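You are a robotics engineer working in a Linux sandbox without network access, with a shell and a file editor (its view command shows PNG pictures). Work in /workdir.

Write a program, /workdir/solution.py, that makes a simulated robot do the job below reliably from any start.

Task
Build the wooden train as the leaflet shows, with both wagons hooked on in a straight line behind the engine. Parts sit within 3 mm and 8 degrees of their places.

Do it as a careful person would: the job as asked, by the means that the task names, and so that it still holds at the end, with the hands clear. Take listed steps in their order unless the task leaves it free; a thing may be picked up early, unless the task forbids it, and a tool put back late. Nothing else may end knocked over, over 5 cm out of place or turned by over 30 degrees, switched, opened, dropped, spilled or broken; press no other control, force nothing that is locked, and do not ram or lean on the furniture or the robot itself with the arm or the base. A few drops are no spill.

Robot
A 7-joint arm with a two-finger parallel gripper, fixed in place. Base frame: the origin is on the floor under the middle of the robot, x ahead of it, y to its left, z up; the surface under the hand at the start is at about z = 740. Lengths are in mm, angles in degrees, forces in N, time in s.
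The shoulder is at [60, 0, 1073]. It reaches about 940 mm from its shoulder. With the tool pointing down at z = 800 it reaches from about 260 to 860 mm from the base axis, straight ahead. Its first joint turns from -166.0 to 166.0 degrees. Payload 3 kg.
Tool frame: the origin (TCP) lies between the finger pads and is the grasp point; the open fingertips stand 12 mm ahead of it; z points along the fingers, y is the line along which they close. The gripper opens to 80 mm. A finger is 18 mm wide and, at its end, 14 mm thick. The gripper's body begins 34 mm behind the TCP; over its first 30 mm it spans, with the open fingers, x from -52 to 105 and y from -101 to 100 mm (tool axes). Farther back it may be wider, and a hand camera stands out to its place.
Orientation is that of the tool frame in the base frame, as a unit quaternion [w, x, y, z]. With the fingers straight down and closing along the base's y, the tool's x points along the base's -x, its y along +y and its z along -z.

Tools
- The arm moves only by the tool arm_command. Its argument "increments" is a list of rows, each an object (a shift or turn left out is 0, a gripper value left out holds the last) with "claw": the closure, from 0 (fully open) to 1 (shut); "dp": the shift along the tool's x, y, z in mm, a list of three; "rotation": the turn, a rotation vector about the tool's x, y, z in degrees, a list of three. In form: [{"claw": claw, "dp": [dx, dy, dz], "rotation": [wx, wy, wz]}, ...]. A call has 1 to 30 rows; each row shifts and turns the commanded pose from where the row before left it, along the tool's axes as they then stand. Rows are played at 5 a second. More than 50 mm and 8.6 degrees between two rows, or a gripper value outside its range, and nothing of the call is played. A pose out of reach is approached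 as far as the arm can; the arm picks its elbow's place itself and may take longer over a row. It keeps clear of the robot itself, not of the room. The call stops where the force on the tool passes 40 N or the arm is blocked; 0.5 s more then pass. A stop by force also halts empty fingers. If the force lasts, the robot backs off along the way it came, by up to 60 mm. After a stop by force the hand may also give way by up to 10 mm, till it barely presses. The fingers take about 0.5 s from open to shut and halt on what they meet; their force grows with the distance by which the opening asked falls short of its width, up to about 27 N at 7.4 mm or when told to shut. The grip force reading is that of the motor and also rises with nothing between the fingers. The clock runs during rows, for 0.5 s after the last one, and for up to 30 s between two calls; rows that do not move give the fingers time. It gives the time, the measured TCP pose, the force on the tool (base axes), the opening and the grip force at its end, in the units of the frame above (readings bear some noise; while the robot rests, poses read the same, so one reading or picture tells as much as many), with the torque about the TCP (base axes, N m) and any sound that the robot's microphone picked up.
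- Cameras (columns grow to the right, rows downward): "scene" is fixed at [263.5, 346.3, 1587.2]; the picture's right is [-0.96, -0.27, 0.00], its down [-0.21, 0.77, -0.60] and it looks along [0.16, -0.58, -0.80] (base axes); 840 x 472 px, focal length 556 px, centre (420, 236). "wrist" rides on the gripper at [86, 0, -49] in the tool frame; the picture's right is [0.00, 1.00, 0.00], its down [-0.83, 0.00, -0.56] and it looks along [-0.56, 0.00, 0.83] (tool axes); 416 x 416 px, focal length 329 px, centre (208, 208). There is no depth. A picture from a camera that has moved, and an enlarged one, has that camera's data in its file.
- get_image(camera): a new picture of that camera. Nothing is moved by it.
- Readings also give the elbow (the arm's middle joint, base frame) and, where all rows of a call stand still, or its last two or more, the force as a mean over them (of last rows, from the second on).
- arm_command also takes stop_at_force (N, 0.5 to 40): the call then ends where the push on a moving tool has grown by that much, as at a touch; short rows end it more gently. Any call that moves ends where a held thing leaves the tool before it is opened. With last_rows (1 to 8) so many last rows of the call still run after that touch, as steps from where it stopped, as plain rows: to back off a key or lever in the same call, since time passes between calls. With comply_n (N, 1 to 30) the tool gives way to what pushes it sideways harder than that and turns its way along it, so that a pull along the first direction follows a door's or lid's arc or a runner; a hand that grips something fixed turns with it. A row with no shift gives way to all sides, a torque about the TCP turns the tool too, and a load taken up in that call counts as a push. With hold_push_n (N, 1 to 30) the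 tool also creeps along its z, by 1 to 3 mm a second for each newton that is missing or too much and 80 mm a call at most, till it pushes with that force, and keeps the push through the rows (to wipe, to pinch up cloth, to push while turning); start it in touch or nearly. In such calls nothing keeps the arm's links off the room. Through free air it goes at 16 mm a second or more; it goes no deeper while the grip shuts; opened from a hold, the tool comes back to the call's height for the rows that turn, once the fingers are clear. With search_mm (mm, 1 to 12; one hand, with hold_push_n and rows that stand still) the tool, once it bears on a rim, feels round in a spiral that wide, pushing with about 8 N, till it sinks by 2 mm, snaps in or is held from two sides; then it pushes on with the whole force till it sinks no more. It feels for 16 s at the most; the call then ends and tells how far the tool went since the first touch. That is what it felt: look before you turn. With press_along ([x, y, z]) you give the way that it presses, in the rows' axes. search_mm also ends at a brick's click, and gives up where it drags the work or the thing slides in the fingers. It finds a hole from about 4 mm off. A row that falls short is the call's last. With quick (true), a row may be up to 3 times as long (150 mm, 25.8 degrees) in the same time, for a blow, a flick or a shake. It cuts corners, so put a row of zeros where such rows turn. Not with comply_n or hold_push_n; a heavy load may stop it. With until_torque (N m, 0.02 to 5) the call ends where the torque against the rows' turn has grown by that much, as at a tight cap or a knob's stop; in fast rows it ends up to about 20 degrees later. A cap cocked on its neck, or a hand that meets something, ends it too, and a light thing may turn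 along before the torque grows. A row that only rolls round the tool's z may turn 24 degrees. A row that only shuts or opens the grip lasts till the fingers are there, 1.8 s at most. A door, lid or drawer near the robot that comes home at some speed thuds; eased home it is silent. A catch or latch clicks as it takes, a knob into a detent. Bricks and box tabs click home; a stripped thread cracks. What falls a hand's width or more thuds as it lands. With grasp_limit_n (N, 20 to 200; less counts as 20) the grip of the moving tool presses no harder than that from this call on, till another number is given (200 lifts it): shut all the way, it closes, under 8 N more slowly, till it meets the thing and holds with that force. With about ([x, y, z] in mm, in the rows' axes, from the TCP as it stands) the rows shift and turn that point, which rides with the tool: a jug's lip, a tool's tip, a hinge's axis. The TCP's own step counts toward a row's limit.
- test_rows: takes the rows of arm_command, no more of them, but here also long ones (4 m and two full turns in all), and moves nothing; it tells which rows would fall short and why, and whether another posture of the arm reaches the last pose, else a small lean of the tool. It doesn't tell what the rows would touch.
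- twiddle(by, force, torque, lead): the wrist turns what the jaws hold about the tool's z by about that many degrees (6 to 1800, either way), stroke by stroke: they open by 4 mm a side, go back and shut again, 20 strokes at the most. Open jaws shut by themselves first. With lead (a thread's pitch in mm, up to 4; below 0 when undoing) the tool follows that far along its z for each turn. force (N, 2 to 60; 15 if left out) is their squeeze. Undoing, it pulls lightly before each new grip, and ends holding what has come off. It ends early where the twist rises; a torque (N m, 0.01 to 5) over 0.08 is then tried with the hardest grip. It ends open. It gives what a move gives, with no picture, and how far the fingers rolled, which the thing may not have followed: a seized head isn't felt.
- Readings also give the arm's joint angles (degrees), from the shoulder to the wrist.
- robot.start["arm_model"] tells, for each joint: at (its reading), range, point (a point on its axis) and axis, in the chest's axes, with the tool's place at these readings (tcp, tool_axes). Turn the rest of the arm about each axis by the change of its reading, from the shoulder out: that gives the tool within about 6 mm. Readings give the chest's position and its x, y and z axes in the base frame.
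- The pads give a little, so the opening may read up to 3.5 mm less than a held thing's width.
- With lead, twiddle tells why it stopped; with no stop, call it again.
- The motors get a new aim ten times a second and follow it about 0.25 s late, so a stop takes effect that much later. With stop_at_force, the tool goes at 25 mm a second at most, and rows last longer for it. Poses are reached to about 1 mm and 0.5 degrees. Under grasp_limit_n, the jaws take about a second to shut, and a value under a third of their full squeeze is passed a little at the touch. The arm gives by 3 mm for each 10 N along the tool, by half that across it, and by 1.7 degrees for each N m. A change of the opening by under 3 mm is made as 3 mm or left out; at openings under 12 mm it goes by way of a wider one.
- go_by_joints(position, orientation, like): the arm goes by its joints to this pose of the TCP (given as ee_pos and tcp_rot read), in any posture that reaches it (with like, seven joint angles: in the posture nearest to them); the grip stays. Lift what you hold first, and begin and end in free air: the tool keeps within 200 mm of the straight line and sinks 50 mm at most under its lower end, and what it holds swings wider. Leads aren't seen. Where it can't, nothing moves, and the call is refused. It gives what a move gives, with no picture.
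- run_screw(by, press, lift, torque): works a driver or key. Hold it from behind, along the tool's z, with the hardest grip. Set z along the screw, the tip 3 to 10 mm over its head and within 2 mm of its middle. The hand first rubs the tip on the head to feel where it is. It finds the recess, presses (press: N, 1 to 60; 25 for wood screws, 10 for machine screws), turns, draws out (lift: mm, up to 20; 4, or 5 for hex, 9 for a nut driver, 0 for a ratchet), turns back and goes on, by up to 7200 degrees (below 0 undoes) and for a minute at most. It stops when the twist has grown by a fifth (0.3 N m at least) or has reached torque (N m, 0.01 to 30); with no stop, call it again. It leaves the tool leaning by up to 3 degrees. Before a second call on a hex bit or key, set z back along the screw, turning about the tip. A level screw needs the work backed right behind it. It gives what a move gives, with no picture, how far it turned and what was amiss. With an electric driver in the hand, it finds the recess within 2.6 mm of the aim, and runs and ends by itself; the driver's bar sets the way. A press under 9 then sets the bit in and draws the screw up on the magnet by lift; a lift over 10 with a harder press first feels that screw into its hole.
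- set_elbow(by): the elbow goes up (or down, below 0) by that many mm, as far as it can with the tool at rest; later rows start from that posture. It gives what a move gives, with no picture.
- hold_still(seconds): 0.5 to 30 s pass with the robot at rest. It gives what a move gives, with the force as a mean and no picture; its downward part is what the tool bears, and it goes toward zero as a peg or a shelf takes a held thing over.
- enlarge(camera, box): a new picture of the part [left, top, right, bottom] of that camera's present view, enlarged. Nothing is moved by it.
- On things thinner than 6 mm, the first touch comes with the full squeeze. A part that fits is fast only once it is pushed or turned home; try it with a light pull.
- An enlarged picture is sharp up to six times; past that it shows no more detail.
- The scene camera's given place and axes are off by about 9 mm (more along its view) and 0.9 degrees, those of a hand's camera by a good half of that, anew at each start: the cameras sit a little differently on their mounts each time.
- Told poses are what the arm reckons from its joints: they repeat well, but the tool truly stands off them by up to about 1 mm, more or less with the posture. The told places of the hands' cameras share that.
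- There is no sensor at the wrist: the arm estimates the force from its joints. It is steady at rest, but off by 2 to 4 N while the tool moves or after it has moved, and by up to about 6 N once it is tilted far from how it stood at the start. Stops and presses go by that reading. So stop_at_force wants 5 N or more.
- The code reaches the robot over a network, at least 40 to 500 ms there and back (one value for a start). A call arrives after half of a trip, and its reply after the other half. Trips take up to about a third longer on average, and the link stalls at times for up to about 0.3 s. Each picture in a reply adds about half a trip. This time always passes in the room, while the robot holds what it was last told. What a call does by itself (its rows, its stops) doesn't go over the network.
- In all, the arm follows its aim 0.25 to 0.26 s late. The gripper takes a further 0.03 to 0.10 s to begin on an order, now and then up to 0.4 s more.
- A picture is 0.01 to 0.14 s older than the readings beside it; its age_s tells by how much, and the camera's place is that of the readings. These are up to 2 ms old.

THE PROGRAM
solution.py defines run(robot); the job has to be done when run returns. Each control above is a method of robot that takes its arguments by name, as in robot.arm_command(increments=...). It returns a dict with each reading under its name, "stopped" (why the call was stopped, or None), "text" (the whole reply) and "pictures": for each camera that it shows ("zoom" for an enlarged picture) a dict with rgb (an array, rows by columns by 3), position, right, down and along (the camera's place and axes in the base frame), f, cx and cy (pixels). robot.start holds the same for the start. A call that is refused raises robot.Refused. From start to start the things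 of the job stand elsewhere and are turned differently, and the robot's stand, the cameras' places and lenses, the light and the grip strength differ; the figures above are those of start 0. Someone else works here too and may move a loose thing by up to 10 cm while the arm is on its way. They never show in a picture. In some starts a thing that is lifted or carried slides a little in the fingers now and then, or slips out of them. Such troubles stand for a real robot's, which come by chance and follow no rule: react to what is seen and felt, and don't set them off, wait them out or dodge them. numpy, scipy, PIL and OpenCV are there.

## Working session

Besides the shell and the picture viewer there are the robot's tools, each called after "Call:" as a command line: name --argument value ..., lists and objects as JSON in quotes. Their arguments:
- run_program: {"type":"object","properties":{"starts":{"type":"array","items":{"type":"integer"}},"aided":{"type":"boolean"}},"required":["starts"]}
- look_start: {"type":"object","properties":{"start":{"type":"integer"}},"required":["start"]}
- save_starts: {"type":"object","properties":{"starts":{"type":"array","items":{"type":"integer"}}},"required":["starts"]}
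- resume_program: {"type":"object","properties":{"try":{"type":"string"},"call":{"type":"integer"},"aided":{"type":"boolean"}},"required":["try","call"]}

Start 0 reads:
t: 0.0
ee_pos: [263.5, -355.2, 1066.1]
tcp_rot: [0.0, 0.0, 1.0, 0.0]
force: [0.0, 0.0, 0.0]
ft_torque: [0.0, 0.0, 0.0]
grip_width: 80.0
grip_force: 0.0
joint angles: [-58.9, -23.8, -1.2, 144.0, -0.6, 59.7, -59.8]
elbow: [32.1, 43.0, 1394.9]
chest position: [0.1, 0.2, 1073.0]
chest axes: [[1.0, 0.0, 0.0], [0.0, 1.0, 0.0], [0.0, 0.0, 1.0]]
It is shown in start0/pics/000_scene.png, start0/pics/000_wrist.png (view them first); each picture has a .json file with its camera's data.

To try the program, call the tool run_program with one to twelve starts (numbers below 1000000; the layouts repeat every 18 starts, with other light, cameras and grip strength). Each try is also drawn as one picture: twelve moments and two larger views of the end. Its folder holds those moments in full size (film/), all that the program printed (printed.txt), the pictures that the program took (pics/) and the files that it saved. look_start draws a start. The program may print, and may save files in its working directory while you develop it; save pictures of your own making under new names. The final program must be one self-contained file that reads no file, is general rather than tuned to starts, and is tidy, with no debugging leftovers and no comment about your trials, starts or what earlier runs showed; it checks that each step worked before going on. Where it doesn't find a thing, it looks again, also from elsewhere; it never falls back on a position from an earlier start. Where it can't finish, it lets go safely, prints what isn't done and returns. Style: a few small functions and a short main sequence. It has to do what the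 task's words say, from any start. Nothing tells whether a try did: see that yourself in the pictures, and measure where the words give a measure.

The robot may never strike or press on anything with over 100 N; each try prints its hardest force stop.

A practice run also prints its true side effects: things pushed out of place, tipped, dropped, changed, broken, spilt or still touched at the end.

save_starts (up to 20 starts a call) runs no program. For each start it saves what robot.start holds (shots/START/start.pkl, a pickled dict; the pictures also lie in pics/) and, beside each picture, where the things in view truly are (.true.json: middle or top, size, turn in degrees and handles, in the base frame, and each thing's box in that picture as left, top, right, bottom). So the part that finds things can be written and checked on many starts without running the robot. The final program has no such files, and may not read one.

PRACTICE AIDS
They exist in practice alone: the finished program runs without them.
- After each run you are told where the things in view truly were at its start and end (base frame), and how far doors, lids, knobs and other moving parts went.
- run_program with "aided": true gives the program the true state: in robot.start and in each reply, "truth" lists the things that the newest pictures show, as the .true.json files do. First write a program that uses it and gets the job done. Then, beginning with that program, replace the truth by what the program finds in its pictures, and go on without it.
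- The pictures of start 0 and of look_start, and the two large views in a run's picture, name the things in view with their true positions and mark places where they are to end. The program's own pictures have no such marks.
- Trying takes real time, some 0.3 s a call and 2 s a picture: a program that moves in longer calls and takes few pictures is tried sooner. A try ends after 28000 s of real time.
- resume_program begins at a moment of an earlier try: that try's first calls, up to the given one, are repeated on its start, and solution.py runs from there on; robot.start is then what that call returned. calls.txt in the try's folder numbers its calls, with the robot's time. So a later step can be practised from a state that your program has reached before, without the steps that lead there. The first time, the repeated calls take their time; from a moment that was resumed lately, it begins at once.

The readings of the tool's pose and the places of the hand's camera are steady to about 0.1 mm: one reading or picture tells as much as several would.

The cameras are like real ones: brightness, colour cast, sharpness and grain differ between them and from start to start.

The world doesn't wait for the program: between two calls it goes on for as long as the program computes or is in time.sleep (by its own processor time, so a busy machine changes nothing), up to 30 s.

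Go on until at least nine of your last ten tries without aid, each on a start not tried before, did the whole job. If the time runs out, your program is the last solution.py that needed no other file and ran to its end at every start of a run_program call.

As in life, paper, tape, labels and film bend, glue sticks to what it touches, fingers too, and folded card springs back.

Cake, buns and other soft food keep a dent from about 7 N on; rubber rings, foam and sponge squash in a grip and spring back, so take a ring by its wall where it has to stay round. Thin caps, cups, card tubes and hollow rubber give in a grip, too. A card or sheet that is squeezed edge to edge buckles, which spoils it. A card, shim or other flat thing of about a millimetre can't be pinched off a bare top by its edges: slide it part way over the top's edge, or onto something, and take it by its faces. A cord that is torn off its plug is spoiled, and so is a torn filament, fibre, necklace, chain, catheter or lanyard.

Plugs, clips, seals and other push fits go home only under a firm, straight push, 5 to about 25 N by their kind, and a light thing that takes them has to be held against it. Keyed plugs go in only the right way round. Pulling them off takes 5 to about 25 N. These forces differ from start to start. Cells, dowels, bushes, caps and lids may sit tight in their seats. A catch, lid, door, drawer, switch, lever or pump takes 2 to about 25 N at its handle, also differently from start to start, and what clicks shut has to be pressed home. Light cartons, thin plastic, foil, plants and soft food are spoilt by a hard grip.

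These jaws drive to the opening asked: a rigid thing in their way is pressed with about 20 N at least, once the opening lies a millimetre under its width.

```bash
cd /workdir; ls -laR . | head -50; cat start0/pics/*.json; nproc; python3 -c "import cv2, scipy, numpy; print(cv2.__version__, scipy.__version__, numpy.__version__)"
```

```text
.:
total 16
drwxr-xr-x  4 agent agent 4096 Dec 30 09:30 .
drwxr-xr-x 22 root  root  4096 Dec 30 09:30 ..
drwxr-xr-x  2 agent agent 4096 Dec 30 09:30 pics
drwxr-xr-x  3 agent agent 4096 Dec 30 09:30 start0

./pics:
total 8
drwxr-xr-x 2 agent agent 4096 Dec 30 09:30 .
drwxr-xr-x 4 agent agent 4096 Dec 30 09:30 ..

./start0:
total 12
drwxr-xr-x 3 agent agent 4096 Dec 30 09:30 .
drwxr-xr-x 4 agent agent 4096 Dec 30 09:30 ..
drwxr-xr-x 2 agent agent 4096 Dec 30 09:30 pics

./start0/pics:
total 824
drwxr-xr-x 2 agent agent   4096 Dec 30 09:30 .
drwxr-xr-x 3 agent agent   4096 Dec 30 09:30 ..
-rw-r--r-- 1 agent agent    197 Jan  1  1970 000_scene.json
-rw-r--r-- 1 agent agent 571159 Jan  1  1970 000_scene.png
-rw-r--r-- 1 agent agent    195 Jan  1  1970 000_wrist.json
-rw-r--r-- 1 agent agent 252635 Jan  1  1970 000_wrist.png
{"position": [263.5, 346.3, 1587.2], "right": [-0.9642, -0.2651, 0.0], "down": [-0.2123, 0.7721, -0.5991], "along": [0.1588, -0.5776, -0.8007], "f": 555.6, "cx": 420.0, "cy": 236.0, "age_s": 0.054}{"position": [177.2, -355.5, 1115.0], "right": [-0.0011, 1.0, -0.0007], "down": [0.8261, 0.0012, 0.5636], "along": [0.5636, 0.0001, -0.8261], "f": 328.6, "cx": 208.0, "cy": 208.0, "age_s": 0.031}2
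4.12.0 1.16.1 2.3.5
```

View /workdir/start0/pics/000_scene.png

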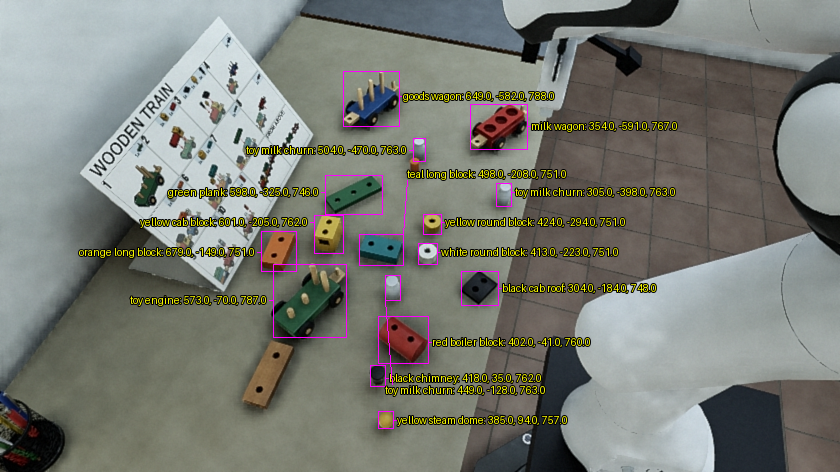

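View /workdir/start0/pics/000_wrist.png

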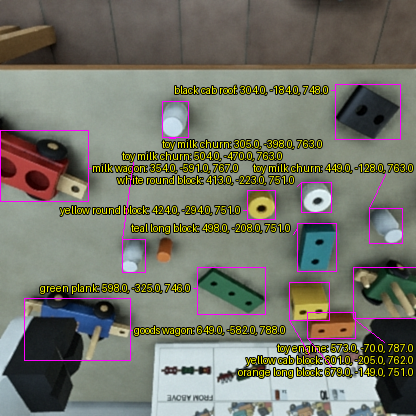

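Call:
save_starts --starts '[0,1,2,3,4,5,6,7,8,9,10,11,12,13,14,15,16,17]'

```text
shots/0: start.pkl, pics/000_scene.true.json, pics/000_wrist.true.json
shots/1: start.pkl, pics/000_scene.true.json, pics/000_wrist.true.json
shots/2: start.pkl, pics/000_scene.true.json, pics/000_wrist.true.json
shots/3: start.pkl, pics/000_scene.true.json, pics/000_wrist.true.json
shots/4: start.pkl, pics/000_scene.true.json, pics/000_wrist.true.json
shots/5: start.pkl, pics/000_scene.true.json, pics/000_wrist.true.json
shots/6: start.pkl, pics/000_scene.true.json, pics/000_wrist.true.json
shots/7: start.pkl, pics/000_scene.true.json, pics/000_wrist.true.json
shots/8: start.pkl, pics/000_scene.true.json, pics/000_wrist.true.json
shots/9: start.pkl, pics/000_scene.true.json, pics/000_wrist.true.json
shots/10: start.pkl, pics/000_scene.true.json, pics/000_wrist.true.json
shots/11: start.pkl, pics/000_scene.true.json, pics/000_wrist.true.json
shots/12: start.pkl, pics/000_scene.true.json, pics/000_wrist.true.json
shots/13: start.pkl, pics/000_scene.true.json, pics/000_wrist.true.json
shots/14: start.pkl, pics/000_scene.true.json, pics/000_wrist.true.json
shots/15: start.pkl, pics/000_scene.true.json, pics/000_wrist.true.json
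shots/16: start.pkl, pics/000_scene.true.json, pics/000_wrist.true.json
shots/17: start.pkl, pics/000_scene.true.json, pics/000_wrist.true.json
```

```bash
cd /workdir; ls -R shots | head -30; cat shots/0/pics/*.true.json 2>/dev/null || find . -name "*.true.json" | head
```

```text
shots:
0
1
10
11
12
13
14
15
16
17
2
3
4
5
6
7
8
9

shots/0:
pics
start.pkl

shots/0/pics:
000_scene.json
000_scene.png
000_scene.true.json
000_wrist.json
000_wrist.png
{"time_s": 0.0, "things": [{"name": "toy engine", "centre": [573.0, -70.0, 787.0], "size": [145.0, 52.0, 71.0], "yaw": -110.0, "tilt": 0, "foot_top_z": [752.0, 823.0], "box": [273, 264, 346, 337]}, {"name": "red boiler block", "centre": [402.0, -41.0, 760.0], "size": [70.0, 44.0, 40.0], "yaw": 159.0, "tilt": 0, "foot_top_z": [740.0, 780.0], "box": [378, 316, 428, 363]}, {"name": "black chimney", "centre": [418.0, 35.0, 762.0], "size": [24.0, 24.0, 45.0], "yaw": 144.0, "tilt": 0, "foot_top_z": [740.0, 785.0], "box": [370, 365, 385, 386]}, {"name": "yellow steam dome", "centre": [385.0, 94.0, 757.0], "size": [22.0, 22.0, 34.0], "yaw": -82.0, "tilt": 0, "foot_top_z": [740.0, 774.0], "box": [378, 411, 393, 428]}, {"name": "yellow cab block", "centre": [601.0, -205.0, 762.0], "size": [36.0, 50.0, 44.0], "yaw": 5.0, "tilt": 0, "foot_top_z": [740.0, 784.0], "box": [314, 215, 343, 253]}, {"name": "black cab roof", "centre": [304.0, -184.0, 748.0], "size": [42.0, 54.0, 15.0], "yaw": -26.0, "tilt": 0, "foot_top_z": [740.0, 755.0], "box": [461, 271, 498, 305]}, {"name": "goods wagon", "centre": [649.0, -582.0, 788.0], "size": [175.0, 52.0, 73.0], "yaw": -110.0, "tilt": 0, "foot_top_z": [752.0, 825.0], "box": [343, 71, 399, 126]}, {"name": "orange long block", "centre": [679.0, -149.0, 751.0], "size": [72.0, 40.0, 22.0], "yaw": 95.0, "tilt":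 0, "foot_top_z": [740.0, 762.0], "box": [261, 231, 296, 271]}, {"name": "white round block", "centre": [413.0, -223.0, 751.0], "size": [34.0, 34.0, 22.0], "yaw": -83.0, "tilt": 0, "foot_top_z": [740.0, 762.0], "box": [418, 243, 437, 264]}, {"name": "teal long block", "centre": [498.0, -208.0, 751.0], "size": [72.0, 40.0, 22.0], "yaw": -178.0, "tilt": 0, "foot_top_z": [740.0, 762.0], "box": [359, 234, 403, 265]}, {"name": "yellow round block", "centre": [424.0, -294.0, 751.0], "size": [34.0, 34.0, 22.0], "yaw": -146.0, "tilt": 0, "foot_top_z": [740.0, 762.0], "box": [423, 214, 441, 234]}, {"name": "green plank", "centre": [598.0, -325.0, 746.0], "size": [110.0, 40.0, 12.0], "yaw": 51.0, "tilt": 0, "foot_top_z": [740.0, 752.0], "box": [325, 175, 382, 214]}, {"name": "milk wagon", "centre": [354.0, -591.0, 767.0], "size": [175.0, 52.0, 30.0], "yaw": -118.0, "tilt": 0, "foot_top_z": [752.0, 782.0], "box": [470, 104, 527, 149]}, {"name": "toy milk churn", "centre": [449.0, -128.0, 763.0], "size": [26.0, 26.0, 47.0], "yaw": -109.0, "tilt": 0, "foot_top_z": [740.0, 787.0], "box": [385, 275, 400, 300]}, {"name": "toy milk churn", "centre": [504.0, -470.0, 763.0], "size": [26.0, 26.0, 47.0], "yaw": 18.0, "tilt": 0, "foot_top_z": [740.0, 787.0], "box": [413, 138, 425, 161]}, {"name": "toy milk churn", "centre": [305.0, -398.0, 763.0], "size": [26.0, 26.0, 47.0], "yaw": 162.0, "tilt": 0, "foot_top_z": [740.0, 787.0], "box": [496, 183, 511, 206]}]}{"time_s": 0.0, "things": [{"name": "toy engine", "centre": [573.0, -70.0, 787.0], "size": [145.0, 52.0, 71.0], "yaw": -110.0, "tilt": 0, "foot_top_z": [752.0, 823.0], "box": [353, 267, 416, 318]}, {"name": "red boiler block", "centre": [402.0, -41.0, 760.0], "size": [70.0, 44.0, 40.0], "yaw": 159.0, "tilt": 0, "foot_top_z": [740.0, 780.0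]}, {"name": "black chimney", "centre": [418.0, 35.0, 762.0], "size": [24.0, 24.0, 45.0], "yaw": 144.0, "tilt": 0, "foot_top_z": [740.0, 785.0]}, {"name": "yellow steam dome", "centre": [385.0, 94.0, 757.0], "size": [22.0, 22.0, 34.0], "yaw": -82.0, "tilt": 0, "foot_top_z": [740.0, 774.0]}, {"name": "yellow cab block", "centre": [601.0, -205.0, 762.0], "size": [36.0, 50.0, 44.0], "yaw": 5.0, "tilt": 0, "foot_top_z": [740.0, 784.0], "box": [289, 282, 329, 320]}, {"name": "black cab roof", "centre": [304.0, -184.0, 748.0], "size": [42.0, 54.0, 15.0], "yaw": -26.0, "tilt": 0, "foot_top_z": [740.0, 755.0], "box": [335, 84, 400, 139]}, {"name": "goods wagon", "centre": [649.0, -582.0, 788.0], "size": [175.0, 52.0, 73.0], "yaw": -110.0, "tilt": 0, "foot_top_z": [752.0, 825.0], "box": [24, 298, 130, 360]}, {"name": "orange long block", "centre": [679.0, -149.0, 751.0], "size": [72.0, 40.0, 22.0], "yaw": 95.0, "tilt": 0, "foot_top_z": [740.0, 762.0], "box": [307, 312, 355, 338]}, {"name": "white round block", "centre": [413.0, -223.0, 751.0], "size": [34.0, 34.0, 22.0], "yaw": -83.0, "tilt": 0, "foot_top_z": [740.0, 762.0], "box": [301, 182, 331, 212]}, {"name": "teal long block", "centre": [498.0, -208.0, 751.0], "size": [72.0, 40.0, 22.0], "yaw": -178.0, "tilt": 0, "foot_top_z": [740.0, 762.0], "box": [297, 223, 336, 271]}, {"name": "yellow round block", "centre": [424.0, -294.0, 751.0], "size": [34.0, 34.0, 22.0], "yaw": -146.0, "tilt": 0, "foot_top_z": [740.0, 762.0], "box": [247, 190, 275, 219]}, {"name": "green plank", "centre": [598.0, -325.0, 746.0], "size": [110.0, 40.0, 12.0], "yaw": 51.0, "tilt": 0, "foot_top_z": [740.0, 752.0], "box": [197, 267, 265, 314]}, {"name": "milk wagon", "centre": [354.0, -591.0, 767.0], "size": [175.0, 52.0, 30.0], "yaw": -118.0, "tilt": 0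, "foot_top_z": [752.0, 782.0], "box": [0, 130, 88, 201]}, {"name": "toy milk churn", "centre": [449.0, -128.0, 763.0], "size": [26.0, 26.0, 47.0], "yaw": -109.0, "tilt": 0, "foot_top_z": [740.0, 787.0], "box": [369, 208, 402, 243]}, {"name": "toy milk churn", "centre": [504.0, -470.0, 763.0], "size": [26.0, 26.0, 47.0], "yaw": 18.0, "tilt": 0, "foot_top_z": [740.0, 787.0], "box": [122, 239, 145, 272]}, {"name": "toy milk churn", "centre": [305.0, -398.0, 763.0], "size": [26.0, 26.0, 47.0], "yaw": 162.0, "tilt": 0, "foot_top_z": [740.0, 787.0], "box": [162, 101, 188, 137]}]}
```

```bash
cd /workdir; mkdir -p dev; python3 -c "
import pickle, json, numpy as np, cv2
s=pickle.load(open('shots/0/start.pkl','rb'))
for k,v in s.items():
    if k=='pictures':
        for c,p in v.items(): print(c,{a:(b if a!='rgb' else b.shape) for a,b in p.items()})
    else: print(k,v)
for i in range(18):
    t=json.load(open(f'shots/{i}/pics/000_scene.true.json'))
    s=pickle.load(open(f'shots/{i}/start.pkl','rb'))
    print(i, s['ee_pos'], s['pictures']['scene']['position'], len(t['things']))
    print('   ', '; '.join(f\"{x['name']}\" for x in t['things']))
ims=[cv2.imread(f'shots/{i}/pics/000_scene.png') for i in range(18)]
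for k in range(3):
    m=np.vstack([np.hstack(ims[k*6+j*2:k*6+j*2+2]) for j in range(3)])
    cv2.imwrite(f'dev/scenes{k}.png',m)
"
```

```text
stopped None
text t: 0.0
ee_pos: [263.5, -355.2, 1066.1]
tcp_rot: [0.0, 0.0, 1.0, 0.0]
force: [0.0, 0.0, 0.0]
ft_torque: [0.0, 0.0, 0.0]
grip_width: 80.0
grip_force: 0.0
joint angles: [-58.9, -23.8, -1.2, 144.0, -0.6, 59.7, -59.8]
elbow: [32.1, 43.0, 1394.9]
chest position: [0.1, 0.2, 1073.0]
chest axes: [[1.0, 0.0, 0.0], [0.0, 1.0, 0.0], [0.0, 0.0, 1.0]]
t 0.0
ee_pos [263.5, -355.2, 1066.1]
tcp_rot [0.0, 0.0, 1.0, 0.0]
force [0.0, 0.0, 0.0]
ft_torque [0.0, 0.0, 0.0]
grip_width 80.0
grip_force 0.0
joint angles [-58.9, -23.8, -1.2, 144.0, -0.6, 59.7, -59.8]
elbow [32.1, 43.0, 1394.9]
chest position [0.1, 0.2, 1073.0]
chest axes [[1.0, 0.0, 0.0], [0.0, 1.0, 0.0], [0.0, 0.0, 1.0]]
scene {'position': array([ 263.5,  346.3, 1587.2]), 'right': array([-0.9642, -0.2651,  0.    ]), 'down': array([-0.2123,  0.7721, -0.5991]), 'along': array([ 0.1588, -0.5776, -0.8007]), 'f': 555.6, 'cx': 420.0, 'cy': 236.0, 'age_s': 0.054, 'rgb': (472, 840, 3)}
wrist {'position': array([ 177.2, -355.5, 1115. ]), 'right': array([-1.1e-03,  1.0e+00, -7.0e-04]), 'down': array([0.8261, 0.0012, 0.5636]), 'along': array([ 5.636e-01,  1.000e-04, -8.261e-01]), 'f': 328.6, 'cx': 208.0, 'cy': 208.0, 'age_s': 0.031, 'rgb': (416, 416, 3)}
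arm_model {'at': [-58.91, -23.76, -1.24, 144.05, -0.56, 59.71, -59.78], 'range': [[-164.0, 164.0], [-99.0, 99.0], [-164.0, 164.0], [6.0, 174.0], [-164.0, 164.0], [-33.0, 179.0], [-209.0, 119.0]], 'point': [[60.0, 0.0, 0.0], [60.0, 0.0, 0.0], [-5.7, 109.0, 289.2], [31.7, 43.5, 322.4], [219.0, -279.3, 200.0], [219.0, -279.3, 200.0], [263.3, -355.4, 93.0]], 'axis': [[0.0, 0.0, 1.0], [0.8564, 0.5164, 0.0], [-0.208, 0.345, 0.9152], [0.8664, 0.4993, 0.0087], [0.435, -0.7459, -0.5044], [0.8639, 0.5036, 0.0003], [0.0002, 0.0002, -1.0]], 'slides': [False, False, False, False, False, False, False], 'tcp': [263.3, -355.3, -7.0], 'tool_axes': [[-1.0, -0.0004, -0.0002], [-0.0004, 1.0, 0.0002], [0.0002, 0.0002, -1.0]]}
0 [263.5, -355.2, 1066.1] [ 263.5  346.3 1587.2] 16
    toy engine; red boiler block; black chimney; yellow steam dome; yellow cab block; black cab roof; goods wagon; orange long block; white round block; teal long block; yellow round block; green plank; milk wagon; toy milk churn; toy milk churn; toy milk churn
1 [481.0, 82.7, 1067.2] [-129.  -754.8 1451. ] 16
    toy engine; red boiler block; black chimney; yellow steam dome; yellow cab block; black cab roof; goods wagon; orange long block; white round block; teal long block; yellow round block; green plank; milk wagon; toy milk churn; toy milk churn; toy milk churn
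2 [491.6, -37.6, 1098.9] [-391.   571.6 1788.2] 16
    toy engine; red boiler block; black chimney; yellow steam dome; yellow cab block; black cab roof; goods wagon; orange long block; white round block; teal long block; yellow round block; green plank; milk wagon; toy milk churn; toy milk churn; toy milk churn
3 [429.9, 225.0, 1046.1] [ 683.5 -415.4 1528.8] 16
    toy engine; red boiler block; black chimney; yellow steam dome; yellow cab block; black cab roof; goods wagon; orange long block; white round block; teal long block; yellow round block; green plank; milk wagon; toy milk churn; toy milk churn; toy milk churn
4 [383.4, -247.4, 1001.4] [ 130.2 -974.9 1381.9] 16
    toy engine; red boiler block; black chimney; yellow steam dome; yellow cab block; black cab roof; goods wagon; orange long block; white round block; teal long block; yellow round block; green plank; milk wagon; toy milk churn; toy milk churn; toy milk churn
5 [244.7, -353.7, 995.4] [ 274.6  723.9 1403.2] 16
    toy engine; red boiler block; black chimney; yellow steam dome; yellow cab block; black cab roof; goods wagon; orange long block; white round block; teal long block; yellow round block; green plank; milk wagon; toy milk churn; toy milk churn; toy milk churn
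6 [464.5, 244.9, 1022.7] [-308.9  463.4 1535.7] 16
    toy engine; red boiler block; black chimney; yellow steam dome; yellow cab block; black cab roof; goods wagon; orange long block; white round block; teal long block; yellow round block; green plank; milk wagon; toy milk churn; toy milk churn; toy milk churn
7 [389.1, 290.5, 1010.9] [ 650.8 -404.8 1622.5] 16
    toy engine; red boiler block; black chimney; yellow steam dome; yellow cab block; black cab roof; goods wagon; orange long block; white round block; teal long block; yellow round block; green plank; milk wagon; toy milk churn; toy milk churn; toy milk churn
8 [493.0, 12.7, 1033.7] [-224.5 -784.9 1897.4] 16
    toy engine; red boiler block; black chimney; yellow steam dome; yellow cab block; black cab roof; goods wagon; orange long block; white round block; teal long block; yellow round block; green plank; milk wagon; toy milk churn; toy milk churn; toy milk churn
9 [429.4, 225.8, 1029.3] [  -25.1 -1058.8  1564.3] 16
    toy engine; red boiler block; black chimney; yellow steam dome; yellow cab block; black cab roof; goods wagon; orange long block; white round block; teal long block; yellow round block; green plank; milk wagon; toy milk churn; toy milk churn; toy milk churn
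10 [395.1, -113.7, 1066.1] [ 161.1  806.3 1611.1] 16
    toy engine; red boiler block; black chimney; yellow steam dome; yellow cab block; black cab roof; goods wagon; orange long block; white round block; teal long block; yellow round block; green plank; milk wagon; toy milk churn; toy milk churn; toy milk churn
11 [453.0, -34.7, 1040.7] [  -5.4 -874.4 1454.5] 16
    toy engine; red boiler block; black chimney; yellow steam dome; yellow cab block; black cab roof; goods wagon; orange long block; white round block; teal long block; yellow round block; green plank; milk wagon; toy milk churn; toy milk churn; toy milk churn
12 [460.3, 209.2, 1083.1] [-265.3  381.2 1659.7] 16
    toy engine; red boiler block; black chimney; yellow steam dome; yellow cab block; black cab roof; goods wagon; orange long block; white round block; teal long block; yellow round block; green plank; milk wagon; toy milk churn; toy milk churn; toy milk churn
13 [190.0, 458.3, 1055.5] [ 629.  -243.3 1680.1] 16
    toy engine; red boiler block; black chimney; yellow steam dome; yellow cab block; black cab roof; goods wagon; orange long block; white round block; teal long block; yellow round block; green plank; milk wagon; toy milk churn; toy milk churn; toy milk churn
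14 [510.2, -51.1, 1057.9] [-195.2  411.2 1565.7] 16
    toy engine; red boiler block; black chimney; yellow steam dome; yellow cab block; black cab roof; goods wagon; orange long block; white round block; teal long block; yellow round block; green plank; milk wagon; toy milk churn; toy milk churn; toy milk churn
15 [398.6, 313.1, 1026.0] [ 638.9 -299.4 1601.1] 16
    toy engine; red boiler block; black chimney; yellow steam dome; yellow cab block; black cab roof; goods wagon; orange long block; white round block; teal long block; yellow round block; green plank; milk wagon; toy milk churn; toy milk churn; toy milk churn
16 [257.8, 411.2, 1018.9] [ 700.5 -447.2 1596.5] 16
    toy engine; red boiler block; black chimney; yellow steam dome; yellow cab block; black cab roof; goods wagon; orange long block; white round block; teal long block; yellow round block; green plank; milk wagon; toy milk churn; toy milk churn; toy milk churn
17 [487.0, -26.1, 1054.2] [ 785.1 -271.1 1709.1] 16
    toy engine; red boiler block; black chimney; yellow steam dome; yellow cab block; black cab roof; goods wagon; orange long block; white round block; teal long block; yellow round block; green plank; milk wagon; toy milk churn; toy milk churn; toy milk churn
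```

View /workdir/dev/scenes0.png

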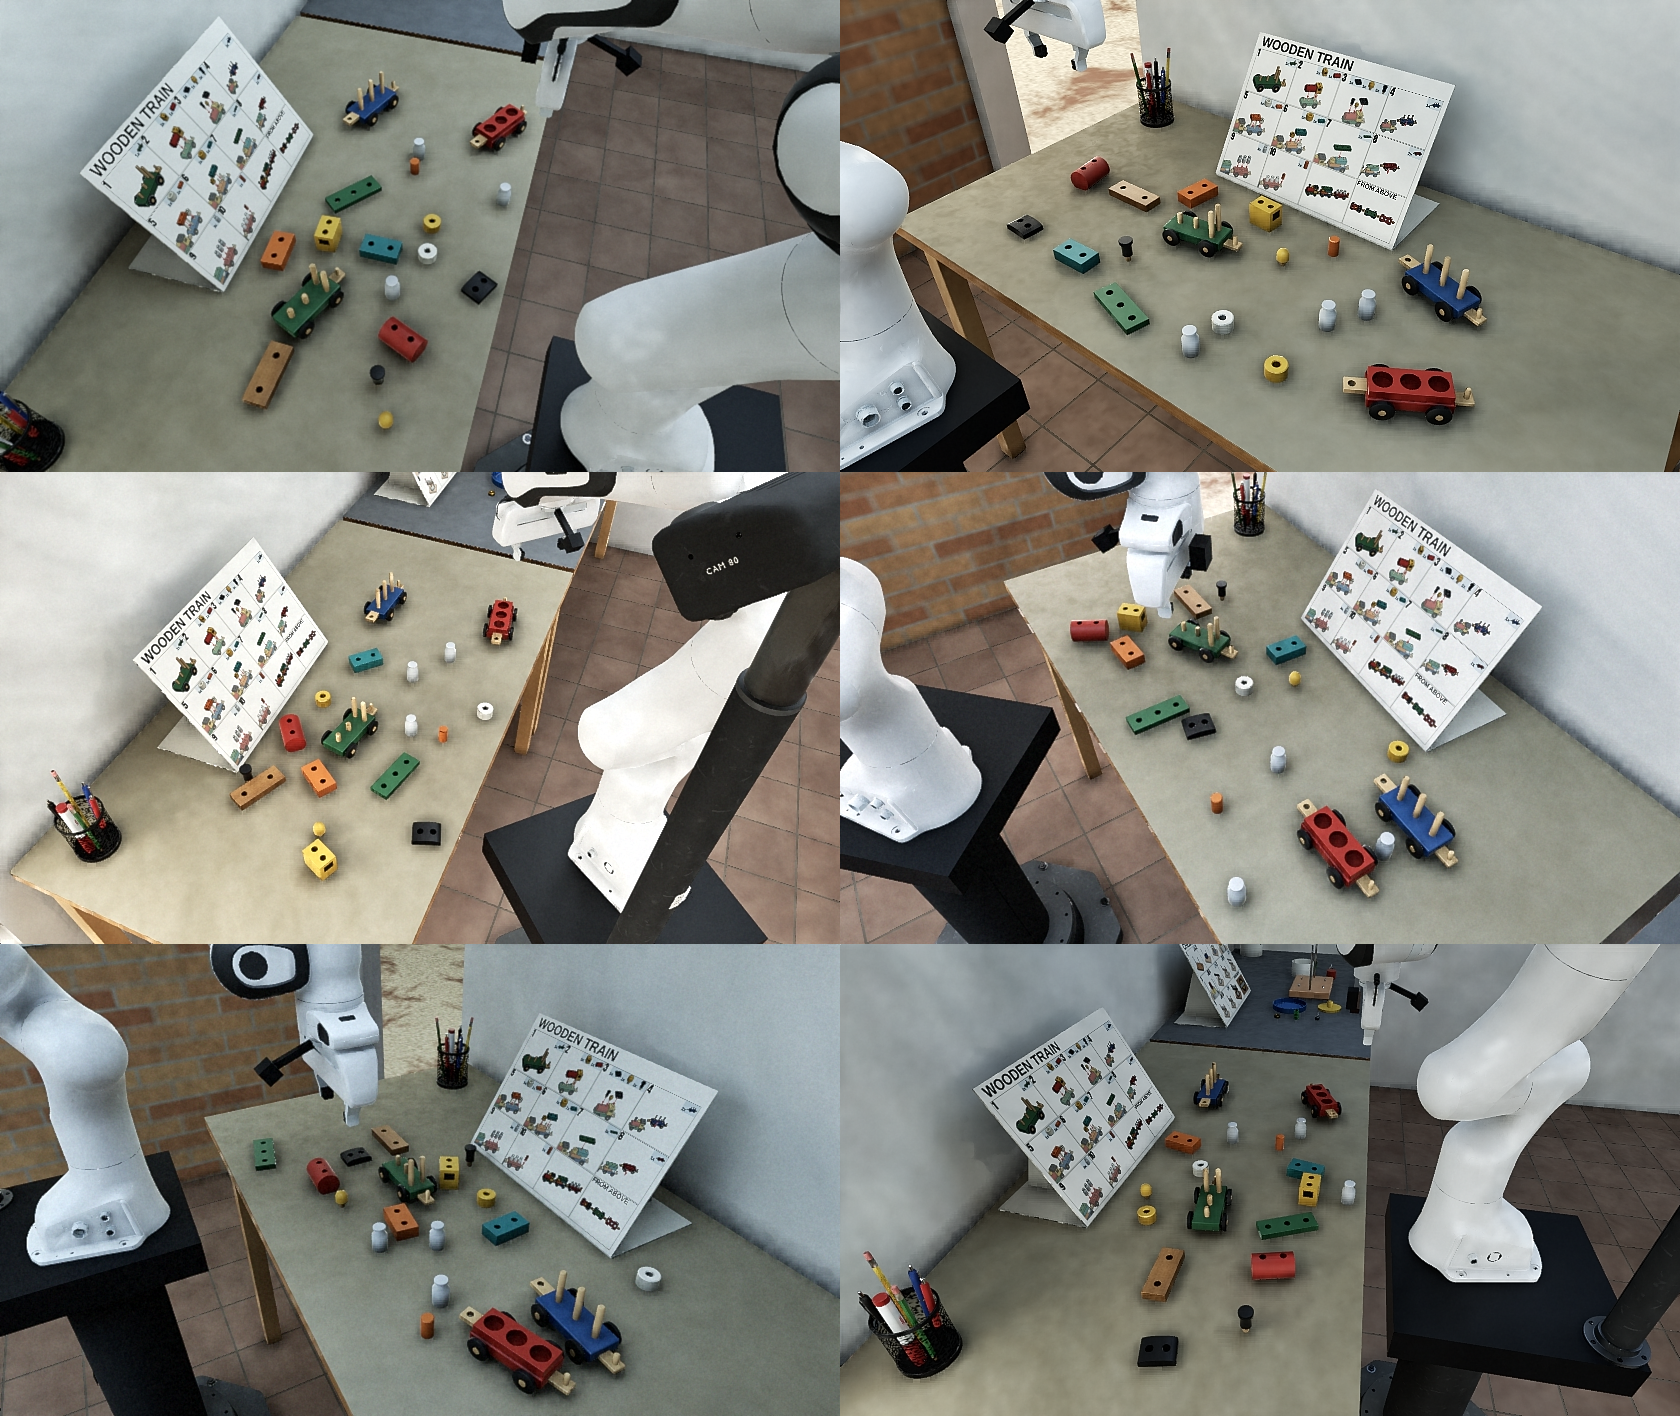

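View /workdir/dev/scenes1.png

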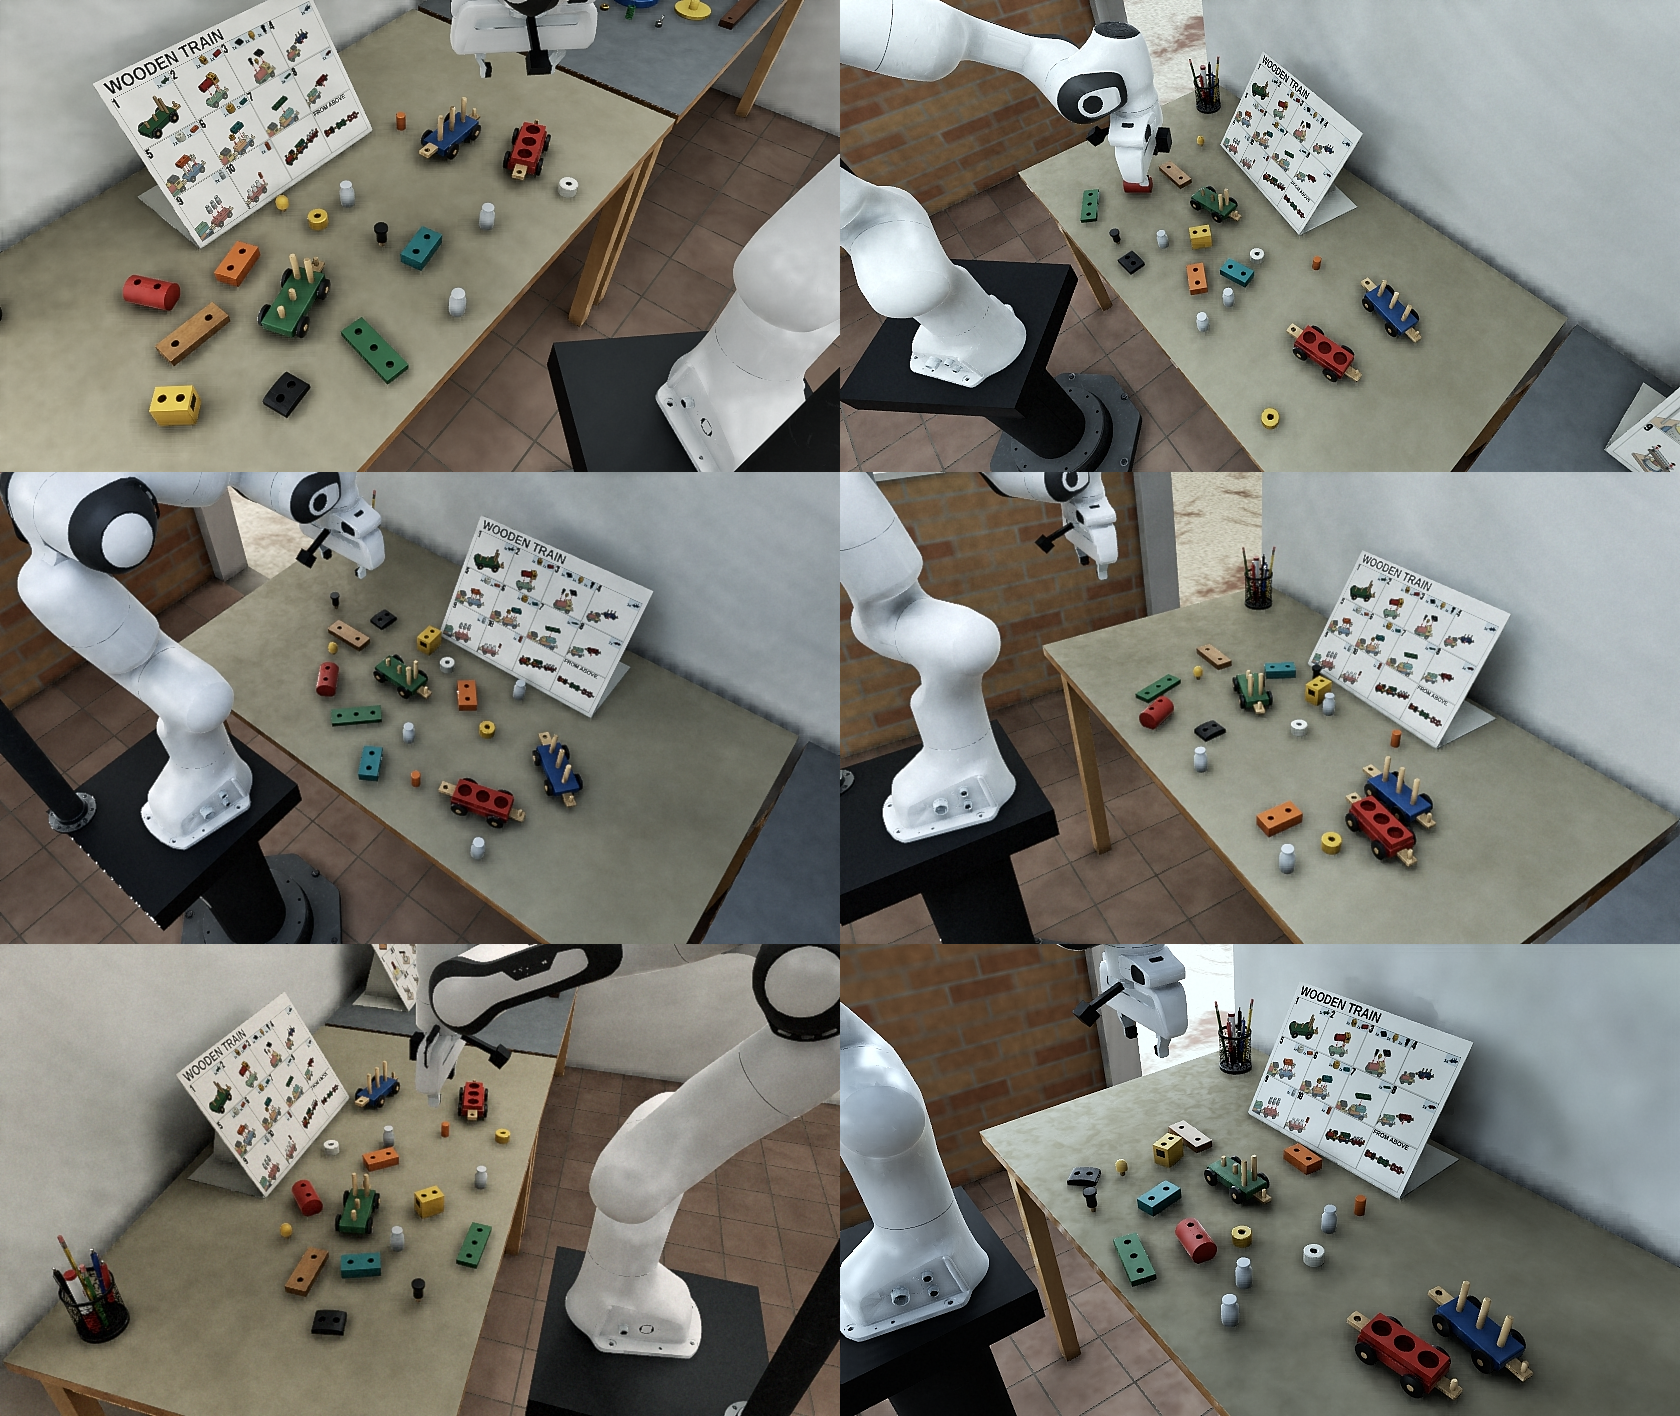

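View /workdir/dev/scenes2.png

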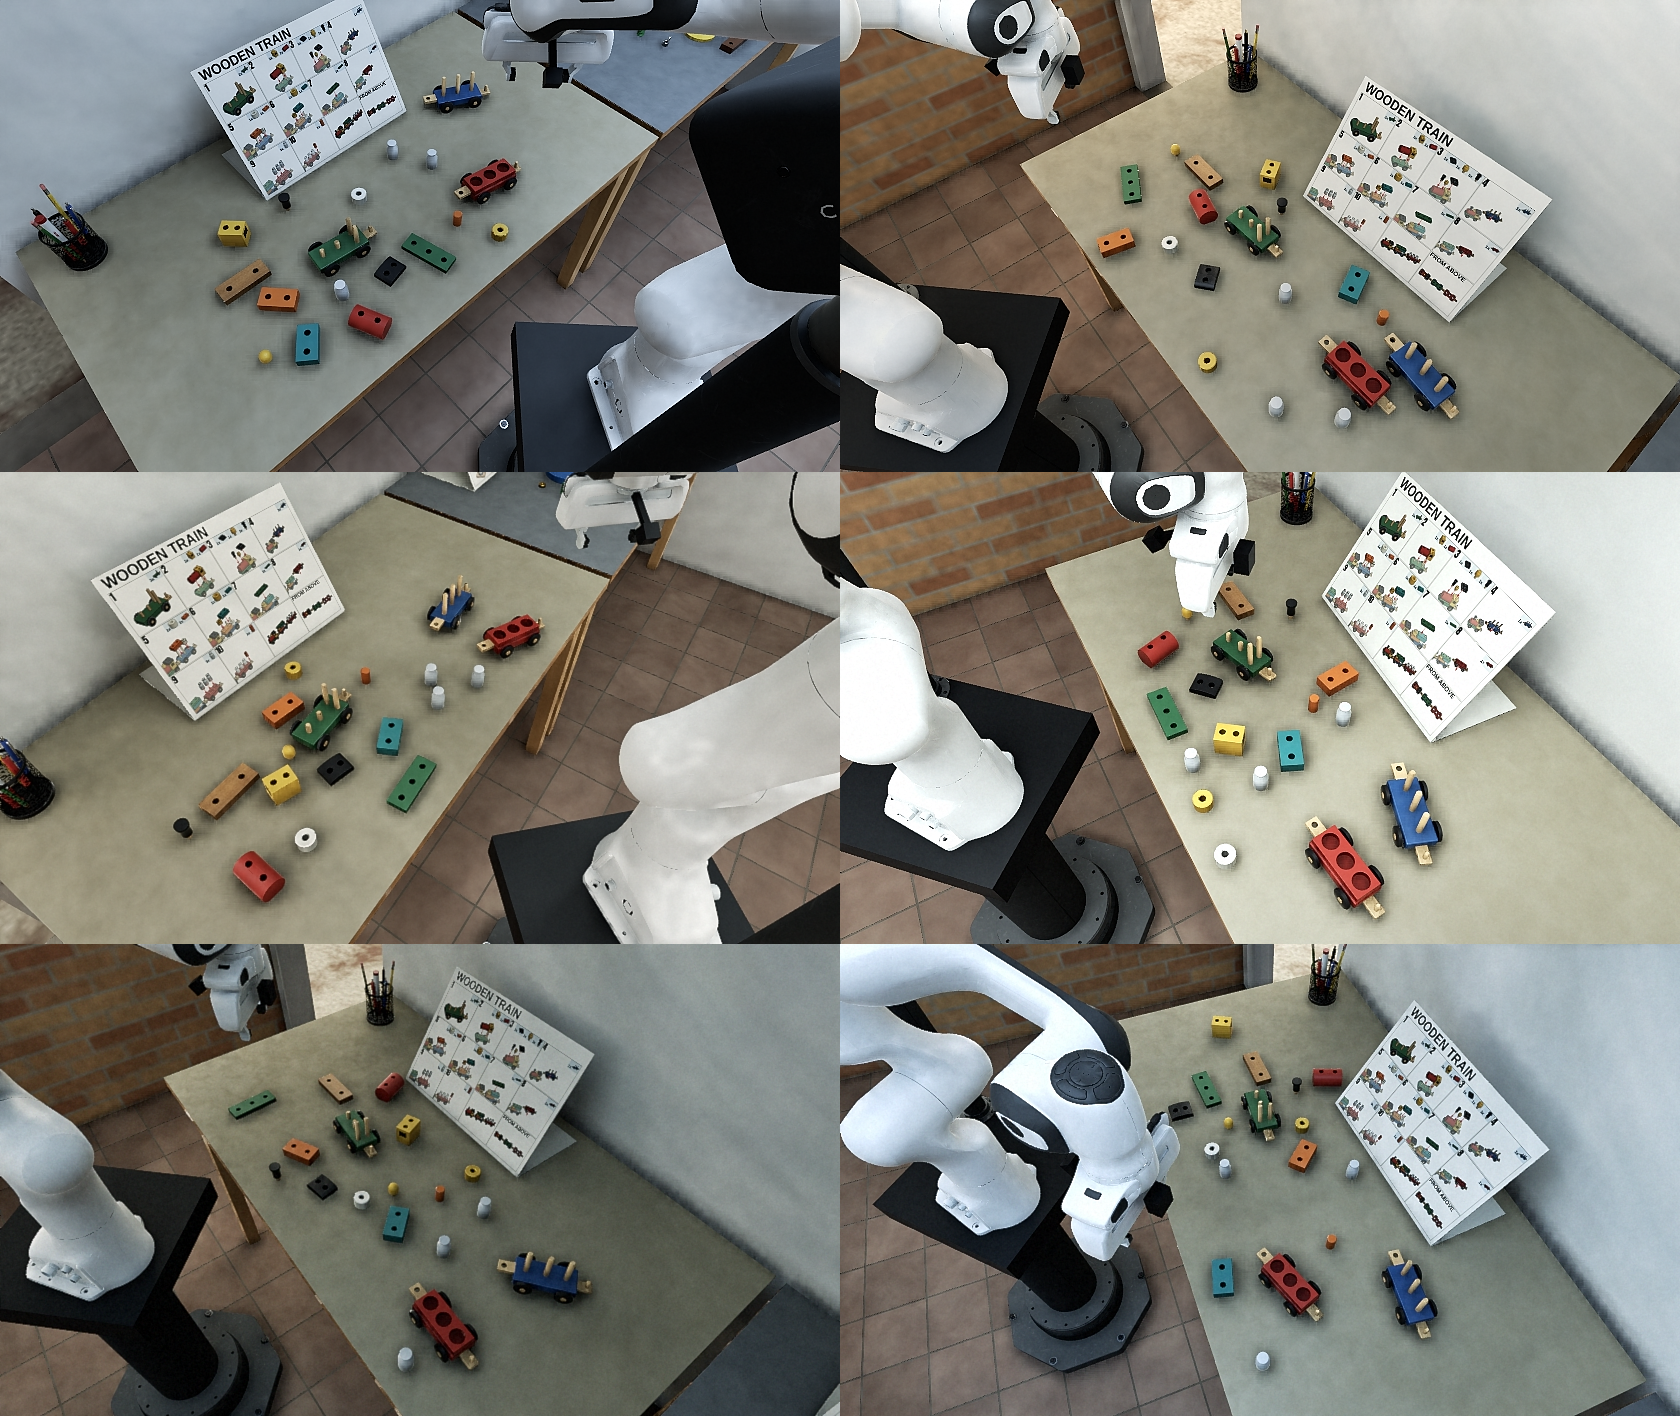

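```bash
cd /workdir; cat > solution.py <<'EOF'
import numpy as np, pickle
def run(robot):
    print(robot.start.get('truth'))
    boxes=[[370,25,620,255]]
    for r in range(3):
        for c in range(4):
            x=435+c*46-r*10; y=72+c*13+r*44
            boxes.append([x-40,y-34,x+40,y+34])
    boxes+= [[310,190,420,270],[540,240,660,335],[495,350,645,435],[220,145,330,215],[155,205,305,280],[320,290,520,390],[400,190,510,270]]
    for b in boxes:
        r=robot.enlarge(camera='scene',box=b)
        p=r['pictures']['zoom']
        print(b,p['rgb'].shape,p['f'],p['cx'],p['cy'],r.get('t'))
    print(r['text'])
EOF
```

```text
(no output)
```

Call:
run_program --starts '[1]' --aided true

```text
start 1: the program ran to its end; ended at 5 s after 20 calls; force stops 0; side effects: none; picture: runs/002_start1/film.png
truly, at the start (base frame, mm): toy engine middle [564.0, -131.0, 787.0], turned -80.0 degrees; red boiler block middle [586.0, 196.0, 760.0], turned -171.0 degrees; black chimney middle [445.0, -56.0, 762.0], turned 53.0 degrees; yellow steam dome middle [596.0, -280.0, 757.0], turned 13.0 degrees; yellow cab block middle [678.0, -184.0, 762.0], turned 176.0 degrees; black cab roof middle [396.0, 166.0, 748.0], turned 176.0 degrees; goods wagon middle [677.0, -534.0, 788.0], turned -110.0 degrees; orange long block middle [669.0, -24.0, 751.0], turned -9.0 degrees; white round block middle [415.0, -293.0, 751.0], turned -163.0 degrees; teal long block middle [391.0, 15.0, 751.0], turned -89.0 degrees; yellow round block middle [387.0, -413.0, 751.0], turned 122.0 degrees; green plank middle [348.0, -139.0, 746.0], turned -106.0 degrees; milk wagon middle [453.0, -585.0, 767.0], turned -59.0 degrees; toy milk churn middle [512.0, -421.0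, 763.0], turned -13.0 degrees; toy milk churn middle [347.0, -288.0, 763.0], turned 157.0 degrees; toy milk churn middle [569.0, -458.0, 763.0], turned 34.0 degrees
truly, at the end (base frame, mm): toy engine middle [564.0, -131.0, 787.0], turned -80.0 degrees; red boiler block middle [586.0, 196.0, 760.0], turned -171.0 degrees; black chimney middle [445.0, -56.0, 762.0], turned 53.0 degrees; yellow steam dome middle [596.0, -280.0, 757.0], turned 13.0 degrees; yellow cab block middle [678.0, -184.0, 762.0], turned 176.0 degrees; black cab roof middle [396.0, 166.0, 748.0], turned 176.0 degrees; goods wagon middle [677.0, -534.0, 788.0], turned -110.0 degrees; orange long block middle [669.0, -24.0, 751.0], turned -9.0 degrees; white round block middle [415.0, -293.0, 751.0], turned -163.0 degrees; teal long block middle [391.0, 15.0, 751.0], turned -89.0 degrees; yellow round block middle [387.0, -413.0, 751.0], turned 122.0 degrees; green plank middle [348.0, -139.0, 746.0], turned -106.0 degrees; milk wagon middle [453.0, -585.0, 767.0], turned -59.0 degrees; toy milk churn middle [512.0, -421.0, 763.0], turned -13.0 degrees; toy milk churn middle [347.0, -288.0, 763.0], turned 157.0 degrees; toy milk churn middle [569.0, -458.0, 763.0], turned 34.0 degrees
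69.0, -24.0, 751.0], 'size': [72.0, 40.0, 22.0], 'yaw': -9.0, 'tilt': 0, 'foot_top_z': [740.0, 762.0]}, {'name': 'white round block', 'centre': [415.0, -293.0, 751.0], 'size': [34.0, 34.0, 22.0], 'yaw': -163.0, 'tilt': 0, 'foot_top_z': [740.0, 762.0]}, {'name': 'teal long block', 'centre': [391.0, 15.0, 751.0], 'size': [72.0, 40.0, 22.0], 'yaw': -89.0, 'tilt': 0, 'foot_top_z': [740.0, 762.0]}, {'name': 'yellow round block', 'centre': [387.0, -413.0, 751.0], 'size': [34.0, 34.0, 22.0], 'yaw': 122.0, 'tilt': 0, 'foot_top_z': [740.0, 762.0]}, {'name': 'green plank', 'centre': [348.0, -139.0, 746.0], 'size': [110.0, 40.0, 12.0], 'yaw': -106.0, 'tilt': 0, 'foot_top_z': [740.0, 752.0]}, {'name': 'milk wagon', 'centre': [453.0, -585.0, 767.0], 'size': [175.0, 52.0, 30.0], 'yaw': -59.0, 'tilt': 0, 'foot_top_z': [752.0, 782.0]}, {'name': 'toy milk churn', 'centre': [512.0, -421.0, 763.0], 'size': [26.0, 26.0, 47.0], 'yaw': -13.0, 'tilt': 0, 'foot_top_z': [740.0, 787.0]}, {'name': 'toy milk churn', 'centre': [347.0, -288.0, 763.0], 'size': [26.0, 26.0, 47.0], 'yaw': 157.0, 'tilt': 0, 'foot_top_z': [740.0, 787.0]}, {'name': 'toy milk churn', 'centre': [569.0, -458.0, 763.0], 'size': [26.0, 26.0, 47.0], 'yaw': 34.0, 'tilt': 0, 'foot_top_z': [740.0, 787.0]}]
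[370, 25, 620, 255] (472, 840, 3) 1314.4 266.1 433.0 None
[395, 38, 475, 106] (472, 840, 3) 4445.9 315.9 1374.4 None
[441, 51, 521, 119] (472, 840, 3) 4445.9 -3.4 1284.1 None
[487, 64, 567, 132] (472, 840, 3) 4445.9 -322.7 1193.9 None
[533, 77, 613, 145] (472, 840, 3) 4445.9 -642.0 1103.6 None
[385, 82, 465, 150] (472, 840, 3) 4445.9 385.3 1068.9 None
[431, 95, 511, 163] (472, 840, 3) 4445.9 66.0 978.7 None
[477, 108, 557, 176] (472, 840, 3) 4445.9 -253.3 888.5 None
[523, 121, 603, 189] (472, 840, 3) 4445.9 -572.6 798.2 None
[375, 126, 455, 194] (472, 840, 3) 4445.9 454.7 763.5 None
[421, 139, 501, 207] (472, 840, 3) 4445.9 135.4 673.3 None
[467, 152, 547, 220] (472, 840, 3) 4445.9 -183.9 583.1 None
[513, 165, 593, 233] (472, 840, 3) 4445.9 -503.2 492.8 None
[310, 190, 420, 270] (472, 840, 3) 3779.0 744.5 271.4 None
[540, 240, 660, 335] (472, 840, 3) 3182.3 -474.3 -19.9 None
[495, 350, 645, 435] (472, 840, 3) 3556.7 -412.9 -633.0 None
[220, 145, 330, 215] (472, 840, 3) 4318.9 1397.7 613.6 None
[155, 205, 305, 280] (472, 840, 3) 3586.9 1484.0 199.6 None
[320, 290, 520, 390] (472, 840, 3) 2690.2 420.0 -200.8 None
[400, 190, 510, 270] (472, 840, 3) 3779.0 213.5 271.4 None
5.90 times; it has an f, cx and cy of its own
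```

```bash
cd /workdir; ls runs/002_start1 runs/002_start1/pics; cat runs/002_start1/calls.txt | head -5; python3 -c "
import cv2,glob,numpy as np
f=sorted(glob.glob('runs/002_start1/pics/*zoom*.png'))
ims=[cv2.imread(x) for x in f]
c=[i[:,110:730] for i in ims[1:13]]
cv2.imwrite('dev/l0.png',np.vstack([np.hstack(c[0:2]),np.hstack(c[2:4])]))
cv2.imwrite('dev/l1.png',np.vstack([np.hstack(c[4:6]),np.hstack(c[6:8])]))
cv2.imwrite('dev/l2.png',np.vstack([np.hstack(c[8:10]),np.hstack(c[10:12])]))
c=ims[13:]
cv2.imwrite('dev/l3.png',np.vstack([np.hstack(c[0:2]),np.hstack(c[2:4]),np.hstack(c[4:6])]))
"
```

```text
runs/002_start1:
calls.txt
film
film.png
pics
printed.txt
solution.py

runs/002_start1/pics:
000_scene.json
000_scene.png
000_wrist.json
000_wrist.png
001_zoom.json
001_zoom.png
002_zoom.json
002_zoom.png
003_zoom.json
003_zoom.png
004_zoom.json
004_zoom.png
005_zoom.json
005_zoom.png
006_zoom.json
006_zoom.png
007_zoom.json
007_zoom.png
008_zoom.json
008_zoom.png
009_zoom.json
009_zoom.png
010_zoom.json
010_zoom.png
011_zoom.json
011_zoom.png
012_zoom.json
012_zoom.png
013_zoom.json
013_zoom.png
014_zoom.json
014_zoom.png
015_zoom.json
015_zoom.png
016_zoom.json
016_zoom.png
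017_zoom.json
017_zoom.png
018_zoom.json
018_zoom.png
019_zoom.json
019_zoom.png
020_zoom.json
020_zoom.png
1 0.1 s enlarge
2 0.3 s enlarge
3 0.6 s enlarge
4 0.8 s enlarge
5 1.1 s enlarge
```

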